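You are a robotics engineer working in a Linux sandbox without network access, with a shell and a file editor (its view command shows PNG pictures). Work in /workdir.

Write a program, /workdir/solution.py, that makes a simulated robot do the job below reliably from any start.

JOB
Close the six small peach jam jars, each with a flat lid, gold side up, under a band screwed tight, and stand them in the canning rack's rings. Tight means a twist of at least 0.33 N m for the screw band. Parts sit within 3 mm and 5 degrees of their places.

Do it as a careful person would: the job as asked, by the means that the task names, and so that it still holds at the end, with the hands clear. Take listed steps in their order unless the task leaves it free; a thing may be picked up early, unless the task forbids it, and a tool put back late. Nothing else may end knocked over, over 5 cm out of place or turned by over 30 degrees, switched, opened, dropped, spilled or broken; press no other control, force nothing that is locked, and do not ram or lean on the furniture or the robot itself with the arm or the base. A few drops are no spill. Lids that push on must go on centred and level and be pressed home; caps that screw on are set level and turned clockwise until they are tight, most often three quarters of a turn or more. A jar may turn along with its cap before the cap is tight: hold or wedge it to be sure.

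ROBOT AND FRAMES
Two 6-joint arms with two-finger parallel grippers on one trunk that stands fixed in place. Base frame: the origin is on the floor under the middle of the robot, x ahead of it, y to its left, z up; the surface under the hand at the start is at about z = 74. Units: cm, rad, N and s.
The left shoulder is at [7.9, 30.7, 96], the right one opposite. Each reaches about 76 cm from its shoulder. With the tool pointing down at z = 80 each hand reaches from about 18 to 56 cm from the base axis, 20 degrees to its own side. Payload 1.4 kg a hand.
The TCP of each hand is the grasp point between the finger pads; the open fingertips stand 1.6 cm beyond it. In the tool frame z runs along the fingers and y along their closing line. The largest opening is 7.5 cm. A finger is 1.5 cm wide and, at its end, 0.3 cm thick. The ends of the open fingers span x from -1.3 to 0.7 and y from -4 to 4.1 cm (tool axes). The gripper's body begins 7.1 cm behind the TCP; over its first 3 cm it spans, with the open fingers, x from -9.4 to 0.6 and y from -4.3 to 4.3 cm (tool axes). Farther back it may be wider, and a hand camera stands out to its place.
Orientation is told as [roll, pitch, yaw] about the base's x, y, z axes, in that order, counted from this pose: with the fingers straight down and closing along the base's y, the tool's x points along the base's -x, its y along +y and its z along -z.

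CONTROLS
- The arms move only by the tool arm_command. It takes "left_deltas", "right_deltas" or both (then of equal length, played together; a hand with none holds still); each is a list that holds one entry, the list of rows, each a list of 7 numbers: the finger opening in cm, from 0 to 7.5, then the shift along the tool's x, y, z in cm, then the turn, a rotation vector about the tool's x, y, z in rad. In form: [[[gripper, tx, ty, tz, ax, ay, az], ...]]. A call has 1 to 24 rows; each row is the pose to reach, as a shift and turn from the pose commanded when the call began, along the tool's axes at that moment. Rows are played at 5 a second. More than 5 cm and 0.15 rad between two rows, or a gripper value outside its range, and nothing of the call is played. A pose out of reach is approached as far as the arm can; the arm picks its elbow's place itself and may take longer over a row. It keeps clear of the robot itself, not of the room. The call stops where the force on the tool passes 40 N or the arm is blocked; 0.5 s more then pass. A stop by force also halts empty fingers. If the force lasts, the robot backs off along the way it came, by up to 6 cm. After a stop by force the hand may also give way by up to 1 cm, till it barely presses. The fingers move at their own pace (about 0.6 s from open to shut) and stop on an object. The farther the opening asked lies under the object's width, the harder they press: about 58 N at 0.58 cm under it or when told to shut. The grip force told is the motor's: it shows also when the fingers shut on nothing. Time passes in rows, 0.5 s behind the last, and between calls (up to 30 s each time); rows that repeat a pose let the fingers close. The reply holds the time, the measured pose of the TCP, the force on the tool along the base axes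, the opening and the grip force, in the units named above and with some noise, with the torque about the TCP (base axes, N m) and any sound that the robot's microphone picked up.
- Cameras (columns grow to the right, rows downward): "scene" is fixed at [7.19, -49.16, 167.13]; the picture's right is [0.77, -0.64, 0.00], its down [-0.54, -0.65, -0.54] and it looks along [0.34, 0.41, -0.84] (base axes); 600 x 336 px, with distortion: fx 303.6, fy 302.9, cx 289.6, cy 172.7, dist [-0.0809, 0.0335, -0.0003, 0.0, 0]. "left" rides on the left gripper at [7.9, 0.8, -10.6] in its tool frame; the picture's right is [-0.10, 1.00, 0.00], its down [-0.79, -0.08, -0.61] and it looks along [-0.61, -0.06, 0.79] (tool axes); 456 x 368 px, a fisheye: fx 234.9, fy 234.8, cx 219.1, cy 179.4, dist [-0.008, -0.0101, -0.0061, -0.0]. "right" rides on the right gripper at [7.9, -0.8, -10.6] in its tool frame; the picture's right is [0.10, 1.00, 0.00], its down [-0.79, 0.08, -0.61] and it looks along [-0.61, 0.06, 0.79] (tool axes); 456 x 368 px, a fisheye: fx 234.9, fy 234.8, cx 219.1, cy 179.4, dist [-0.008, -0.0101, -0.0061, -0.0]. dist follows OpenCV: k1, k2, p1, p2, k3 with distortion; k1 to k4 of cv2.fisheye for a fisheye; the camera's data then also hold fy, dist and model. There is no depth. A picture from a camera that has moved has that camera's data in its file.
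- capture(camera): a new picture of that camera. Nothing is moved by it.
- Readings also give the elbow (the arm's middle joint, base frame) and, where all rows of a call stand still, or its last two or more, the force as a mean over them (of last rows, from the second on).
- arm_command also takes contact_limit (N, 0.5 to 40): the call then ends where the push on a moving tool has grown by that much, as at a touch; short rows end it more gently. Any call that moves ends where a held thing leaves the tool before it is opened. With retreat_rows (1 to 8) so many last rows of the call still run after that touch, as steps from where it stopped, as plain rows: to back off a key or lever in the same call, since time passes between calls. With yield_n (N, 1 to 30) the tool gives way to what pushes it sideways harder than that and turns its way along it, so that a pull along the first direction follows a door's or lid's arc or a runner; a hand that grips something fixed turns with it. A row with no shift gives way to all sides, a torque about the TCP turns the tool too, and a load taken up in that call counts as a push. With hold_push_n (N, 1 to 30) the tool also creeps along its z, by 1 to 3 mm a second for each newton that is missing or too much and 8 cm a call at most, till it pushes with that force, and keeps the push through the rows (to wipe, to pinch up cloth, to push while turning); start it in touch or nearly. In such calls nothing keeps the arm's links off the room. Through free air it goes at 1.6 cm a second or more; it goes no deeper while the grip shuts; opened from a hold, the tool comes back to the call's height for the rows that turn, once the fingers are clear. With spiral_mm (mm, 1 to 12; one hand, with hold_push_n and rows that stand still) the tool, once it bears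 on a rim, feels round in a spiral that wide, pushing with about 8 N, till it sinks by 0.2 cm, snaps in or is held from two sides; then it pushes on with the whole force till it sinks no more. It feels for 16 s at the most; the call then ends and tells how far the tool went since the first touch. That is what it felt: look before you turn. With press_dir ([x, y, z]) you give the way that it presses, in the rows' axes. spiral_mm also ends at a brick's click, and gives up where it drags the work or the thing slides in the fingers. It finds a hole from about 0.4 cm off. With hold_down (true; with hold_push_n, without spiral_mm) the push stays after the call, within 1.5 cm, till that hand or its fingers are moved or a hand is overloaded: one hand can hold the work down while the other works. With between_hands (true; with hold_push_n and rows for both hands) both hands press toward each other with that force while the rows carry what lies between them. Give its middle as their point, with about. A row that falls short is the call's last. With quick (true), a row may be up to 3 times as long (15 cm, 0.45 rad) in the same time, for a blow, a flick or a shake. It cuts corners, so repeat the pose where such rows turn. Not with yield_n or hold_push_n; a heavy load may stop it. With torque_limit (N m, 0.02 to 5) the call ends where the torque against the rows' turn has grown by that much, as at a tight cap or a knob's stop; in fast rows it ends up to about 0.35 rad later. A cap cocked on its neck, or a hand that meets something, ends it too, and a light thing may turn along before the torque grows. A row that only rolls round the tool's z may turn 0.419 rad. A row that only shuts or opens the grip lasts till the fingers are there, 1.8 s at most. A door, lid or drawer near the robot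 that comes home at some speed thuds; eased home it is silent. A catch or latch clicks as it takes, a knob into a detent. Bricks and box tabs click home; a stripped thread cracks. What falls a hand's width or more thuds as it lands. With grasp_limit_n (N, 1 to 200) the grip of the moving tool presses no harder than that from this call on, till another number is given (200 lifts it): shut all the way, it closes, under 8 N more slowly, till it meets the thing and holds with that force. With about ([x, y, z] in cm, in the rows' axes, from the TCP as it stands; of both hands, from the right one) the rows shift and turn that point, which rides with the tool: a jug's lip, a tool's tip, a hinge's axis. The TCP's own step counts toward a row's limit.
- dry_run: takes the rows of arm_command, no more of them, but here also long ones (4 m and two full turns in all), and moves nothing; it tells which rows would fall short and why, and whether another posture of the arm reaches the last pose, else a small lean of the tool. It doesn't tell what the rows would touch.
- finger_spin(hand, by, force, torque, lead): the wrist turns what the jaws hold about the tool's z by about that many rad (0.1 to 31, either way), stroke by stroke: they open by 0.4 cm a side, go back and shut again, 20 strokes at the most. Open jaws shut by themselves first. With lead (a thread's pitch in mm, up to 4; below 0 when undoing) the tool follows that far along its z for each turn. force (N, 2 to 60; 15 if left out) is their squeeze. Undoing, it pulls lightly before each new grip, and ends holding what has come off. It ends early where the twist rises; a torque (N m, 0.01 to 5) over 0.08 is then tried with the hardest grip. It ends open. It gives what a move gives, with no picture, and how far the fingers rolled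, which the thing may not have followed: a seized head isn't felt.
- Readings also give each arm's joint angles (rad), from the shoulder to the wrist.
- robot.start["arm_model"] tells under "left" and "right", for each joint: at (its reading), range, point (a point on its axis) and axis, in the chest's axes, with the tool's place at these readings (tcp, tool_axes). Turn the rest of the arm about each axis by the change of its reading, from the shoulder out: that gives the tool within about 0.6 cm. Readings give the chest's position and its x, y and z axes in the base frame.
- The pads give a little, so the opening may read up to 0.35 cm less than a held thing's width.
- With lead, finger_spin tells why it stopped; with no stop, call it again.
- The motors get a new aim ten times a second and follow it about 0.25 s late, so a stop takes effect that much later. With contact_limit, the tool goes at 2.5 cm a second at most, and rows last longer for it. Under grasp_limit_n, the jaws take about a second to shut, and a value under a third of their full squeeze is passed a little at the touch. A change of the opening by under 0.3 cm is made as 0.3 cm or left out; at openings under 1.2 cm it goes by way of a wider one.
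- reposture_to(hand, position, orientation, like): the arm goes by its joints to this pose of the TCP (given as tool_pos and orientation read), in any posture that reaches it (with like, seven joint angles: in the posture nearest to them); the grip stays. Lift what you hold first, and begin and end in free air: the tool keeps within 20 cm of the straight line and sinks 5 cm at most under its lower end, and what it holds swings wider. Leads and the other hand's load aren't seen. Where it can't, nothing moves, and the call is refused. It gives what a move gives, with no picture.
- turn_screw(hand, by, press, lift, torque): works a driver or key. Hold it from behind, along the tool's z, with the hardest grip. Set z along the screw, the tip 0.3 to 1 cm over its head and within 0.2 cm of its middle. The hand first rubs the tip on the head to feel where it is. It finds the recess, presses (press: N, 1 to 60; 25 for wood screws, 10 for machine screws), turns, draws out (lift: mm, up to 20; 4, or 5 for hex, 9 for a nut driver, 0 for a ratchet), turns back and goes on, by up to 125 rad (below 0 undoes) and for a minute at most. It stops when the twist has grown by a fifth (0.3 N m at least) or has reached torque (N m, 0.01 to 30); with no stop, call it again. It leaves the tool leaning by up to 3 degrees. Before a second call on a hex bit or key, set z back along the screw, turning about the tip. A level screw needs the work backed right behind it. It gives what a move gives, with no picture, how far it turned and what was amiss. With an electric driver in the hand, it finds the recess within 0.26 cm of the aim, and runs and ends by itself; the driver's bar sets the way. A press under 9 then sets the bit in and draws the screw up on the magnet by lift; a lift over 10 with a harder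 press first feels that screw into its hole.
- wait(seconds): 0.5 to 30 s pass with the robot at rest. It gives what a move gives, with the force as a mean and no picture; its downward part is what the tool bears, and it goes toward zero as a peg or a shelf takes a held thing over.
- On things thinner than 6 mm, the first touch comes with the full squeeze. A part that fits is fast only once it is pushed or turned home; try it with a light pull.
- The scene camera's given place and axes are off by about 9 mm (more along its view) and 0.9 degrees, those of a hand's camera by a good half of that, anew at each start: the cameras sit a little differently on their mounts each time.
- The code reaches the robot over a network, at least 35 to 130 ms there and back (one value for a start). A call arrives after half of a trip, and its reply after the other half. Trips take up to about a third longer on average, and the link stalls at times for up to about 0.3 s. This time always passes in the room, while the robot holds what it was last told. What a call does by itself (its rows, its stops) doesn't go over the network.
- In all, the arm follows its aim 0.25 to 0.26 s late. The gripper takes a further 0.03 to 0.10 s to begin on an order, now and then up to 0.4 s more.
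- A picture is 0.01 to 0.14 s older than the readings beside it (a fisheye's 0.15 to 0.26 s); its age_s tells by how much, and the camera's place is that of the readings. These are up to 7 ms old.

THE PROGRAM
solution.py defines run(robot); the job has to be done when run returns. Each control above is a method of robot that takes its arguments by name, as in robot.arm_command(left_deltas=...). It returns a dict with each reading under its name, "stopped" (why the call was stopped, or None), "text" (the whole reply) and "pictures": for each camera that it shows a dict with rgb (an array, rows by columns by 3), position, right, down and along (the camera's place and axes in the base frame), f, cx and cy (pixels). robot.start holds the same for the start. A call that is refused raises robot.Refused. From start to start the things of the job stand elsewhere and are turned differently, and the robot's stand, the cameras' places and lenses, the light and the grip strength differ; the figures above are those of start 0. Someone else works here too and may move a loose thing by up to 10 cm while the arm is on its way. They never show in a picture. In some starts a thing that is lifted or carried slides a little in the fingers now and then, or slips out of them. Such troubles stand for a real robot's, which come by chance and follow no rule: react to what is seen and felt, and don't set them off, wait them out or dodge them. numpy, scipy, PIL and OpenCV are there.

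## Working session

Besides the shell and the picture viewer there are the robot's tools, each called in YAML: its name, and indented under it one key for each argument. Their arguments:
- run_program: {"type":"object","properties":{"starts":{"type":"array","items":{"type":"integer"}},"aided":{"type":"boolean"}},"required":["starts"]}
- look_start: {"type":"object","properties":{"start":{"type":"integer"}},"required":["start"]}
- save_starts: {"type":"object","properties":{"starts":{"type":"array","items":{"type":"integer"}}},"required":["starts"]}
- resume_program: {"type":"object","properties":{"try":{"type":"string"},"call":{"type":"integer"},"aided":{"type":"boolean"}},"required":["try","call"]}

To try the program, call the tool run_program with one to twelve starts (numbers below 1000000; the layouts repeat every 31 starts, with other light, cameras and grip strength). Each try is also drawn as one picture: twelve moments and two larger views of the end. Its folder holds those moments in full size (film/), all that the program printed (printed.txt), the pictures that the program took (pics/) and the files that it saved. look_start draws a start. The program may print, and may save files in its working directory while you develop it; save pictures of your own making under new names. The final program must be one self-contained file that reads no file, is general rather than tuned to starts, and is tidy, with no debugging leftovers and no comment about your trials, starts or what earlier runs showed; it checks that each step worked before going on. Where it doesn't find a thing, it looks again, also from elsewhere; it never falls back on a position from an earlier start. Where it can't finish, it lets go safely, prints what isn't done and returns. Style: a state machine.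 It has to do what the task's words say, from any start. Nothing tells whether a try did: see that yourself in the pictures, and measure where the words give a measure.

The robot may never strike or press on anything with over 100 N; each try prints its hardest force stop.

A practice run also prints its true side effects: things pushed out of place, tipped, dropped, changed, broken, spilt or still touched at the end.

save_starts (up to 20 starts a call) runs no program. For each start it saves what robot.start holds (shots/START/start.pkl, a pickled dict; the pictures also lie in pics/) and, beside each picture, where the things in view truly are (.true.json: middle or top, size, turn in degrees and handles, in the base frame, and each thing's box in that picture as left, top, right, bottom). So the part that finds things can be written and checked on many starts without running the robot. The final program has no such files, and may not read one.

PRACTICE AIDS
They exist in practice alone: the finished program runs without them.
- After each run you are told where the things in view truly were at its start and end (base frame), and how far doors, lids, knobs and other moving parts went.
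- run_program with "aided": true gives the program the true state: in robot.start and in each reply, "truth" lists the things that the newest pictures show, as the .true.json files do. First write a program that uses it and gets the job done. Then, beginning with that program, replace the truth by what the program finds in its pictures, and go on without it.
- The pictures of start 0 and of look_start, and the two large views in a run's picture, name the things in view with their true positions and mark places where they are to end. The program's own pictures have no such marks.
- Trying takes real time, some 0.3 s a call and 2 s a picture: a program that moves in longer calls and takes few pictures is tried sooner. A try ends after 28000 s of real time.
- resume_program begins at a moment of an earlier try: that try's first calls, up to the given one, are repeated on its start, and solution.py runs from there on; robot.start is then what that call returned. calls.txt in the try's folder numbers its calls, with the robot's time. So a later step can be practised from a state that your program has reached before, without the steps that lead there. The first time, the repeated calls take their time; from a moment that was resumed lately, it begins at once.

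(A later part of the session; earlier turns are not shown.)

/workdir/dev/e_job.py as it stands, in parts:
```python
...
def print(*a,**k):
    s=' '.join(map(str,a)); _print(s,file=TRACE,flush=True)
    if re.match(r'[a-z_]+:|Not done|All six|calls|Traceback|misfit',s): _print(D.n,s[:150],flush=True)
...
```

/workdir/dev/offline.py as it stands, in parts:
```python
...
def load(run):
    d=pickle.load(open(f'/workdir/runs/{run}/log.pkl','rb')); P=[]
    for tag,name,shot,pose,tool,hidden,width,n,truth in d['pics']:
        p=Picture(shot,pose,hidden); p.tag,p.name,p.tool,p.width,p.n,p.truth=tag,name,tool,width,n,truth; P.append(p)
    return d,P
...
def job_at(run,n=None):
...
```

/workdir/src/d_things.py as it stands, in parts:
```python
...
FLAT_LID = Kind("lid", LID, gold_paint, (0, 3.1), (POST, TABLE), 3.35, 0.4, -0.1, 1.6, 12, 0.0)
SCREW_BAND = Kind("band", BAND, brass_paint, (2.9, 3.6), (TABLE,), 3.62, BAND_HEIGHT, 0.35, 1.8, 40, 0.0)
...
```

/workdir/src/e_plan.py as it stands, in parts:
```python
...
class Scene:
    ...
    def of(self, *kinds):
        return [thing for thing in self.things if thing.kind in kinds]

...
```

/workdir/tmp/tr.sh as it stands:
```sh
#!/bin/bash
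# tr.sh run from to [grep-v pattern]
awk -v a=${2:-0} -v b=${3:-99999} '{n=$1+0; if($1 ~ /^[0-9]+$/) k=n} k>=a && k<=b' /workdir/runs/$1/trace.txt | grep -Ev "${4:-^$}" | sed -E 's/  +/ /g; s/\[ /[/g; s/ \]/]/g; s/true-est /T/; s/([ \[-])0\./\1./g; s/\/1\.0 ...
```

```bash
cd /workdir && tmp/tr.sh 052_start3 1060 1200 "grasp|lift|locate|last_loo|release|rack_shift|OFF" | head -20; cat > tmp/q.py <<'EOF'
exec(open('dev/offline.py').read())
J=job_at('052_start3'); print([(t.kind.name,t.place,t.troubles) for t in J.scene.of(FLAT_LID,SCREW_BAND)]); print('posts',np.array(J.scene.posts))
d=J.d
L=[(p[0],t) for p in d['pics'] if p[0]>890 for t in p[6] if 'lid' in t['name'] and t['centre'][2]<75.5 and 'board' not in t['name']]
print(L[0]); print([n for n,t in L])
print([t for p in d['pics'] for t in p[6] if 'board' in t['name']][:1])
EOF
python3 tmp/q.py; cat src/b_vision.py
```

```text
1078 CHECK_IN_RING 
 1080 measure_ BAND_ON_JAR d[.01 -. .] s0.69 T[.07 .17 -.05]
1080 SHIFT left open jar [71.81 48.53 74.] lean 1.20 .0 > [30.44 -15.88 74.] -.5
 decide took 8
1109 SURVEY 
 {'open jar': 1, 'closed jar': 5, 'lid': 1, 'band': 1} ledge 16.1
1147 GIVE_UP 
Not done: 1 of the jars are not closed tight, 1 do not stand in the rack.
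calls 1147 setbacks 1 cpu 47
[('lid', array([ 53.4, -21.3,  74. ]), 1), ('band', array([34.22, 59.02, 74.  ]), 0)]
posts [[ 49.03 -25.49  75.8 ]
 [ 50.51 -15.57  75.8 ]
 [ 47.5  -35.42  75.8 ]
 [ 57.42 -36.96  75.8 ]
 [ 58.89 -26.97  75.8 ]
 [ 60.42 -17.11  75.8 ]]
(893, {'name': 'flat jam lid', 'centre': [53.2, -20.6, 75.0], 'size': [6.7, 6.7, 0.4], 'yaw': -167.0, 'tilt': 0, 'foot_top_z': [74.8, 75.2]})
[893, 895, 897, 899, 901, 903, 905, 907, 909, 911, 914, 916, 918, 920, 922, 924, 926, 929, 932, 938, 940, 948, 951, 955, 958, 960, 968, 977, 984, 987, 997, 999, 1012, 1019, 1044, 1050, 1053, 1060, 1063, 1076, 1080, 1082, 1084, 1086, 1089, 1106, 1113, 1115, 1117, 1119, 1121, 1123, 1125, 1127, 1129, 1131, 1134, 1136, 1138, 1140, 1142, 1144, 1146]
[]
# ---------------------------------------------------------------- the things' shapes

TABLE = 74.0
RACK_FLOOR, PLATE = TABLE + 0.55, TABLE + 0.72      # where the jars stand, and where the rack's holes appear
HOLE_PITCH, HOLE_COUNT = 2.0, np.array([14, 9])


class Shape:
    """A round thing as circles (radius, height over its foot): those of its outline and of its bore."""

    def __init__(self, outline, bore=(), on_jar=False):
        self.outline = [circle(*c) for c in outline]
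        self.bore = [circle(*c) for c in bore]
        self.on_jar = on_jar            # the outline's lower side merges with the jam, whose flanks count instead
        radius, bottom = outline[0]
        top = max(z for r, z in outline if r == radius)
        self.wall = (FLANK_RADIUS, FLANK_LEVELS) if on_jar else (radius, np.arange(bottom + 0.15, top, 0.15))


JAR_HEIGHT, JAM_LEVEL, BAND_HEIGHT = 9.8, 9.1, 1.55
LID_SEAT = 9.65         # heights over a jar's foot: of its lid's foot,
THREAD_START = 9.3      # of a band's foot where its thread begins to take,
THREAD_END = 8.6        # and where it is home
THREAD_PITCH = 0.62
FLANK_RADIUS, FLANK_LEVELS = 2.92, np.arange(2.5, 7.3, 0.4)
JAR = Shape([(2.87, JAM_LEVEL)], on_jar=True)     # the glass hardly shows; the jam's top does
LID_ON_JAR = Shape([(3.35, 9.97), (3.34, 10.14)], on_jar=True)
LID = Shape([(3.35, 0.35), (3.34, 0.52)])
BAND_OUTLINE = np.array([(3.62, 0.1), (3.62, 1.3), (3.48, BAND_HEIGHT)])
BAND = Shape(BAND_OUTLINE, [(2.85, BAND_HEIGHT), (3.55, 0.0)])
BAND_ON_JAR, LOOSE_ON_JAR = (Shape(BAND_OUTLINE + [0, level]) for level in (8.67, 9.15))
OPEN_ON_SIDE = Shape([(FLANK_RADIUS, 0.6), (FLANK_RADIUS, 8.0), (2.7, JAM_LEVEL)])
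CLOSED_ON_SIDE = Shape([(FLANK_RADIUS, 0.6), (FLANK_RADIUS, 7.6), *(BAND_OUTLINE + [0, 8.67])])


# ---------------------------------------------------------------- pictures

class Picture:
    """A hand camera's picture, with the camera's true pose in the base frame."""

    def __init__(self, shot, hidden=None):
        self.rgb = shot["rgb"]
        self.focal = np.array([shot["f"], shot["fy"]])
        self.centre = np.array([shot["cx"], shot["cy"]])
        self.dist = np.array(shot["dist"])
        U, _, V = np.linalg.svd(np.array([shot["right"], shot["down"], shot["along"]], float).T)
        self.pose = self.read_pose = frame(U @ V, shot["position"])
        rows, columns = np.indices(self.rgb.shape[:2])
        self.clear = np.hypot(columns - self.centre[0], rows - self.centre[1]) < 232
        if hidden is not None:
            self.clear &= ~hidden
        self.balance()

    def balance(self):
        """Colours relative to the table's, with their brightness, strength and redness."""
        image = cv2.GaussianBlur(self.rgb.astype(np.float32), (0, 0), 0.5) + 4
        pixels = image[self.clear][::7]
        pixels = pixels[pixels.sum(1) > np.percentile(pixels.sum(1), 45)]
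        tint = pixels[:, 2] / pixels[:, 0]
        white = np.median(pixels[tint >= np.percentile(tint, 45)], axis=0)
        self.balanced = (image / white).astype(np.float32)
        red, green, blue = np.moveaxis(self.balanced, 2, 0)
        self.bright = (red + green + blue) / 3
        self.colour = (red - blue) / (red + blue + 0.05)
        self.redness = (red - green) / (np.maximum(red - blue, 0) + 0.08)

    def bend(self, angle):
        return np.polyval([*self.dist[::-1], 1.0], angle * angle)

    def image_of(self, local):
        radius = np.hypot(local[..., 0], local[..., 1]) + 1e-9
        angle = np.minimum(np.arctan2(radius, local[..., 2]), 1.4)
        return local[..., :2] * (angle * self.bend(angle) / radius)[..., None] * self.focal + self.centre

    def project(self, points):
        return self.image_of(apply(inverse(self.pose), points))

    def on_plane(self, pixels, z):
        """Where the pixels' rays meet the level z; NaN for rays that look too flat."""
        flat = (np.asarray(pixels, float) - self.centre) / self.focal
        radius = np.linalg.norm(flat, axis=-1, keepdims=True) + 1e-9
        angle = radius
        for _ in range(8):
            angle = radius / self.bend(angle)
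        rays = np.concatenate([flat / radius * np.sin(angle), np.cos(angle)], axis=-1) @ self.pose[:3, :3].T
        drop = np.where(rays[..., 2:] < -0.25, rays[..., 2:], np.nan)
        return self.pose[:3, 3] + rays * (z - self.pose[2, 3]) / drop

    def sample(self, image, pixels, border=0.0):
        grid = np.asarray(pixels, np.float32)
        grid = grid.reshape(len(grid), -1, 2)
        values = cv2.remap(image.astype(np.float32), grid, None, cv2.INTER_LINEAR, borderValue=border)
        return values.reshape(np.shape(pixels)[:-1] + image.shape[2:])

    def sees(self, pixels):
        return self.sample(self.clear, pixels) > 0.99


def contour(picture, shape, pose):
    """The points of a thing that make its contour, with the directions that lead off it in the picture."""
    points, normals = [], []
    for circles, side in ((shape.outline, 1), (shape.bore, -1)):
        if not circles:
            continue
        drawn = [picture.project(apply(pose, c)) for c in circles]
        hull = cv2.convexHull(np.vstack(drawn).astype(np.float32))
        for own, pixels in zip(circles, drawn):
            along = np.roll(pixels, -1, axis=0) - np.roll(pixels, 1, axis=0)
            normal = along[:, ::-1] * [1, -1] / (np.linalg.norm(along, axis=1)[:, None] + 1e-9)
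            normal *= side * np.sign(np.sum(normal * (pixels - pixels.mean(0))))
            if side > 0:
                keep = [cv2.pointPolygonTest(hull, tuple(p), True) < 0.05 for p in pixels.tolist()]
            else:
                others = [d.astype(np.float32) for d in drawn if d is not pixels]
                keep = [all(cv2.pointPolygonTest(d, tuple(p), False) > 0 for d in others) for p in pixels.tolist()]
            if shape.on_jar:
                up = picture.project(apply(pose, own + [0, 0, 0.1])) - pixels
                keep = keep & (np.sum(normal * up, axis=1) > -0.1 * np.linalg.norm(up, axis=1))
            points.append(own[keep])
            normals.append(normal[keep])
    (x, y, z), (radius, levels) = apply(inverse(pose), picture.pose[:3, 3]), shape.wall
    if len(levels) and np.hypot(x, y) > max(z - JAR_HEIGHT if shape.on_jar else 0.5 * (z - levels[-1]), 2 * radius):
        for side in (-1, 1):
            angle = np.arctan2(y, x) + side * np.arccos(radius / np.hypot(x, y))
            out = np.array([np.cos(angle), np.sin(angle), 0.0])
            flank = radius * out + np.outer(levels, [0, 0, 1])
            normal = picture.project(apply(pose, flank + 0.1 * out)) - picture.project(apply(pose, flank))
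            points.append(flank)
            normals.append(normal / np.linalg.norm(normal, axis=1)[:, None])
    return np.vstack(points), np.vstack(normals)


def find_edges(picture, pixels, normals, reach):
    """Along each normal, in half pixels: how much each place looks like the thing's edge, its exact offset,
    and whether the contour is in view there.

    The edge is the last step before an even background, which a highlight on the rim does not mislead."""
    steps = np.arange(-reach - 4, reach + 5.51, 0.5)
    lines = pixels[:, None] + steps[:, None] * normals[:, None]
    seen = picture.sees(lines)
    colour, rgb = picture.sample(picture.colour, lines), picture.sample(picture.balanced, lines)
    change = np.linalg.norm(rgb[:, 3:-1] - rgb[:, 1:-3] + 0.5 * (rgb[:, 4:] - rgb[:, :-4]), axis=-1)
    here = np.arange(8, len(steps) - 11)
    before, step, after = (change[:, here - 2 + k] for k in (-1, 0, 1))
    beyond = np.max([change[:, here - 2 + k] for k in (4, 5, 6, 7)], axis=0)
    inside, outside = np.maximum(colour[:, here - 3], colour[:, here - 8]), colour[:, here + 4]
    marks = ramp(step / (beyond + 0.06), 0.55, 1.3) * (0.3 + 0.7 * ramp(inside - outside, 0.0, 0.15)) * (inside > 0.08)
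    marks *= (step > 0.07) & (step >= before) & (step >= after) & seen[:, here - 4] & seen[:, here + 4]
    fine = np.clip(0.5 * (after - before) / np.maximum(2 * step - before - after, 1e-6), -1, 1)
    return marks, steps[here] + 0.5 * fine, seen[:, here[len(here) // 2]]


def best_shift(marks, J, reach, height):
    """The shift that lays the most of the contour on edges; J tells how it moves each point along its normal."""
    sizes, axes = np.linalg.eigh(2 * J[:, :2].T @ J[:, :2] / len(J))
    grid = np.mgrid[-reach:reach + 0.1:0.5, -reach:reach + 0.1:0.5].reshape(2, -1).T
    flat = np.c_[grid / np.sqrt(sizes) @ axes.T, np.zeros(len(grid))]
    nearer = np.r_[-np.linalg.lstsq(J[:, :2], J[:, 2], rcond=None)[0], 1.0]
    marks = cv2.GaussianBlur(np.pad(marks, ((0, 0), (4, 4))), (9, 1), 1.3)
    options = []
    for rise in np.linspace(-2, 2, 9) if height > 0.1 else [0.0]:
        shifts = flat + rise * height * nearer
        index = np.clip(np.round(2 * (shifts @ J.T + reach)).astype(int) + 4, 0, marks.shape[1] - 1)
        nearness = 1 - 0.1 * np.sum(grid ** 2, axis=1) / reach ** 2 - 0.02 * rise ** 2
        scores = marks[np.arange(len(J)), index].sum(axis=1) * nearness
        options.append((scores.max(), *shifts[np.argmax(scores)]))
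    return max(options)[1:]


class Fit:
    """A thing's pose from its contour, with the shares of the contour that are in view and that agree."""

    def __init__(self, pose, seen, support):
        self.pose, self.seen, self.support = pose, seen, support
        self.place = pose[:3, 3]


def fit_shape(picture, shape, start, reach=6.0, height=0.1, tilt=1e-4):
    """Fit a shape's contour to the picture; height and tilt tell how far these may be from the start's."""
    state = np.zeros(5)

    def placed(x):
        return frame(start[:3, :3] @ rot([x[3], x[4], 0]), start[:3, 3] + x[:3])

    for span, freedom in ((reach, None), (3.0, 0.3), (2.0, 1.0), (2.0, 1.0)):
        points, normals = contour(picture, shape, placed(state))
        pixels = picture.project(apply(placed(state), points))
        marks, offsets, seen = find_edges(picture, pixels, normals, span)
        distinct = marks.any(axis=1)
        if distinct.sum() < 10:
            return Fit(placed(state), seen.mean(), 0.0)
        J = np.stack([np.sum((picture.project(apply(placed(state + d), points)) - pixels) * normals, axis=1) / 1e-3
                      for d in 1e-3 * np.eye(5)], axis=1)
        if freedom is None:
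            state[:3] = best_shift(marks, J[:, :3], span, height)
            continue
        offsets = offsets[np.arange(len(J)), np.argmax(marks * np.exp(-0.5 * (offsets / span) ** 2), axis=1)]
        prior = 1 / np.r_[5.0, 5.0, height, np.full(2, freedom) * tilt]
        step = np.zeros(5)
        for width in (span / 2, 0.7, 0.5, 0.5):
            weight = distinct / (1 + ((offsets - J @ step) / width) ** 2) ** 2
            normal = J.T @ (J * weight[:, None]) + np.diag(prior ** 2)
            step = np.linalg.solve(normal, J.T @ (weight * offsets) - prior ** 2 * state)
        state += step
    tolerance = max(0.8, 0.07 * np.linalg.norm(J[:, :2], axis=1).max())
    agree = distinct & (np.abs(offsets - J @ step) < tolerance)
    return Fit(placed(state), seen.mean(), agree.sum() / max(seen.sum(), 1))


def dark_spots(picture):
    """Small dark spots on a light ground: their pixels, and their places if they are the rack's holes."""
    grey = cv2.GaussianBlur(picture.bright, (0, 0), 0.35)
    ground = cv2.morphologyEx(grey, cv2.MORPH_CLOSE, cv2.getStructuringElement(cv2.MORPH_ELLIPSE, (15, 15)))
    depth = (ground - grey) / (ground + 0.03)
    dark, spots = (depth > 0.27) & (ground > 0.35) & picture.clear, []
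    count, labels, boxes, _ = cv2.connectedComponentsWithStats(dark.astype(np.uint8))
    for i in range(1, count):
        x, y, w, h, area = boxes[i]
        if 3 <= area <= 170 and area >= 0.5 * w * h and max(w, h) <= min(17, 3 * min(w, h)) and min(x, y) >= 2:
            window = np.s_[y - 2:y + h + 2, x - 2:x + w + 2]
            own = cv2.dilate((labels[window] == i).astype(np.uint8), np.ones((3, 3), np.uint8))
            m = cv2.moments(np.clip(depth[window] - 0.14, 0, 0.3) * own)
            spots.append((x - 2 + m["m10"] / m["m00"], y - 2 + m["m01"] / m["m00"]))
    pixels = np.array(spots).reshape(-1, 2)
    places = picture.on_plane(pixels, PLATE)
    return pixels[np.isfinite(places[:, 0])], places[np.isfinite(places[:, 0])]


def find_holes(picture):
    """The rack's holes in view: their pixels, their whole-numbered places in the grid, and the grid's turn."""
    pixels, places = dark_spots(picture)
    places = places[:, :2]
    if len(places) < 20:
        return None
    distances, nearest = cKDTree(places).query(places, 5)
    arms = places[nearest[:, 1:]] - places[:, None]
    phase = np.exp(4j * np.arctan2(arms[..., 1], arms[..., 0])).mean(axis=1)
    squareness = np.abs(phase) - np.abs(distances[:, 1:] / HOLE_PITCH - 1).max(axis=1)
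    best = None
    for seed in np.argsort(-squareness)[:6]:
        if squareness[seed] < 0.55:
            break
        turn = np.angle(phase[seed]) / 4
        grid = (places - places[seed]) @ rot([0, 0, turn])[:2, :2] / distances[seed, 1:].mean()
        taken = np.zeros(len(places), bool)
        for radius in (1.5, 2.3, 3.2, 4.5, 6.5, 9, 17, 17):
            whole = np.round(grid)
            taken = (np.abs(grid - whole).max(axis=1) < (0.25 if radius < 3 else 0.14)) & (np.hypot(*whole.T) < radius)
            if taken.sum() < 4:
                break
            H = cv2.findHomography(places[taken], whole[taken])[0] if taken.sum() >= 12 else None
            if H is None:
                flat = np.c_[places, np.ones(len(places))]
                grid = flat @ np.linalg.lstsq(flat[taken], whole[taken], rcond=None)[0]
            else:
                grid = cv2.perspectiveTransform(places[None], H)[0]
        neighbours = cKDTree(whole[taken]).query_ball_point(whole, 1.5, return_length=True)
        taken &= neighbours >= 3
        if taken.sum() >= 20 and (best is None or taken.sum() > len(best[0])):
            best = pixels[taken], whole[taken].astype(int), turn
    return best


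def find_fingertips(grey, guesses):
    """The pixels of the dark fingertips near the guessed ones."""
    tips = []
    for u, v in np.round(guesses).astype(int):
        window = cv2.resize(grey[v - 32:v + 40, u - 36:u + 36], None, fx=4, fy=4, interpolation=cv2.INTER_CUBIC)
        level = (np.percentile(window[-60:], 8) + np.percentile(window, 70)) / 2
        _, labels, boxes, _ = cv2.connectedComponentsWithStats((window < level).astype(np.uint8))
        rows, columns = np.nonzero(labels == 1 + np.argmax(boxes[1:, 4]))
        end = rows < rows.min() + 16
        tips.append([u - 36.375 + columns[end].mean() / 4, v - 32.375 + rows[end].mean() / 4])
    return np.array(tips)
```

```bash
cd /workdir && tmp/tr.sh 052_start80 400 414; tmp/tr.sh 052_start80 1255 1267;  tmp/tr.sh 052_start80 1340 1362; tmp/tr.sh 052_start75 95 111; tmp/tr.sh 052_start73 118 130; python3 - <<'EOF'
import pickle
d=pickle.load(open('/workdir/runs/052_start80/log.pkl','rb'))
print([t for p in d['pics'] for t in p[6] if 'board' in t['name']][:1])
EOF
```

```text
 404 release [23.89 -6.68 74.28] F[.8 .1 3.5] M[-.16 .09 -.01] w6.59
407 PUT_LID right lid [37.24 -33.61 74.] lean .15 .0 > [23.89 -6.68 83.65] .0
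 410 locate LID d[.38 -.09 .04] s0.44 T[-1.21 .44 1.76]
 412 locate LID d[.42 -. .03] s0.46 T[-1.25 .35 1.77]
 414 locate LID d[-.66 .51 .1] s0.53 T[-.16 -.16 1.7]
put_lid: the lid is not where it was
414 RECOVER 
 1257 release [24. -4.78 74.2] F[1. -.2 3.1] M[-.07 .09 .01] w6.55
1260 PUT_LID right lid [37.27 -33.64 74.] lean .00 -.25 > [24. -4.78 83.65] .0
 1263 locate LID d[.02 -.06 .03] s0.38 T[-.88 .44 1.77]
 1265 locate LID d[-.1 .04 .02] s0.47 T[-.76 .35 1.78]
 1267 locate LID d[.77 -.05 .03] s0.44 T[-1.63 .43 1.77]
put_lid: the lid is not where it was
1267 RECOVER 
 1343 grasp [22.03 65.12 74.2] F[.7 .4 .9] M[-.05 . .03] w7.18
 1344 lift [22.41 64.83 76.18] F[-.5 -.1 -.2] M[. -.01 -.01] w7.18
 1345 check_ho BAND d[.18 -.02 .08] s0.88/0.92 
 1354 release [25.86 36.24 73.99] F[-1.3 .6 1.3] M[-.03 -.08 -.01] w7.16
1356 SHIFT left band [25.86 36.24 74.] lean .75 1.45 > [25.95 -29.69 74.] -.25
 1358 locate BAND d[.01 .02 -.04] s0.79 
shift: the left arm finds no free way
1358 RECOVER 
1361 SURVEY 
 {'jar with a lid': 1, 'closed jar': 5, 'band': 1} ledge 17.2
 100 release [28.03 -27.26 74.62] F[.1 .5 4.9] M[.09 .23 -.04] w6.62
103 PUT_LID right lid [36.37 -28.7 74.] lean .00 .0 > [28.03 -27.26 83.65] .0
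 107 locate LID d[-.19 .75 .01] s0.29 T[-1.06 .38 1.79]
 109 locate LID d[-.22 .93 .06] s0.42 T[-1.03 .2 1.74]
 111 locate LID d[-.1 1.93 .03] s0.45 T[-1.15 -.8 1.77]
put_lid: the lid is not where it was
111 RECOVER 
 118 grasp [39.75 -22.49 75.79] F[-.8 -.4 -.2] M[.01 .01 .01] w6.55
 119 lift [39.58 -22.55 77.78] F[.6 . -1.2] M[. -.03 .01] w6.55
 120 check_ho LID d[-.02 -.04 .06] s0.72/0.99 T[-.01 .17 -.14]
 122 locate JAR d[.16 .65 .04] s0.57 T[-.06 -.11 -.04]
 124 locate JAR d[.69 .72 .02] s0.63 T[-.58 -.18 -.02]
 124 check_ho LID d[.06 .04 -.07] s0.83 T[-.07 -.16 -.54] t8
 129 hover_over [26.57 -17.82 84.58] F[-.5 -.8 -.3] M[-.01 -.02 -.01] w6.58
 130 jam [-.42 .56 .] T[-.17 -.74 -.02]
put_lid: the jar has moved
130 RECOVER 
[]
```

```bash
cd /workdir; wc -l src/*.py; ls runs | tail -30
```

```text
   211 src/a_geometry.py
   276 src/b_vision.py
   297 src/c_arm.py
   236 src/d_things.py
   412 src/e_plan.py
   124 src/f_survey.py
   389 src/g_skills.py
   144 src/h_choose.py
   250 src/i_job.py
  2339 total
048_start40
048_start42
048_start43
048_start44
049_start13
049_start31
049_start32
049_start39
049_start41
049_start46
049_start47
049_start48
049_start50
049_start69
049_start75
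049_start80
050_start75
051_start75
052_start12
052_start3
052_start39
052_start62
052_start64
052_start66
052_start68
052_start69
052_start73
052_start75
052_start76
052_start80
```

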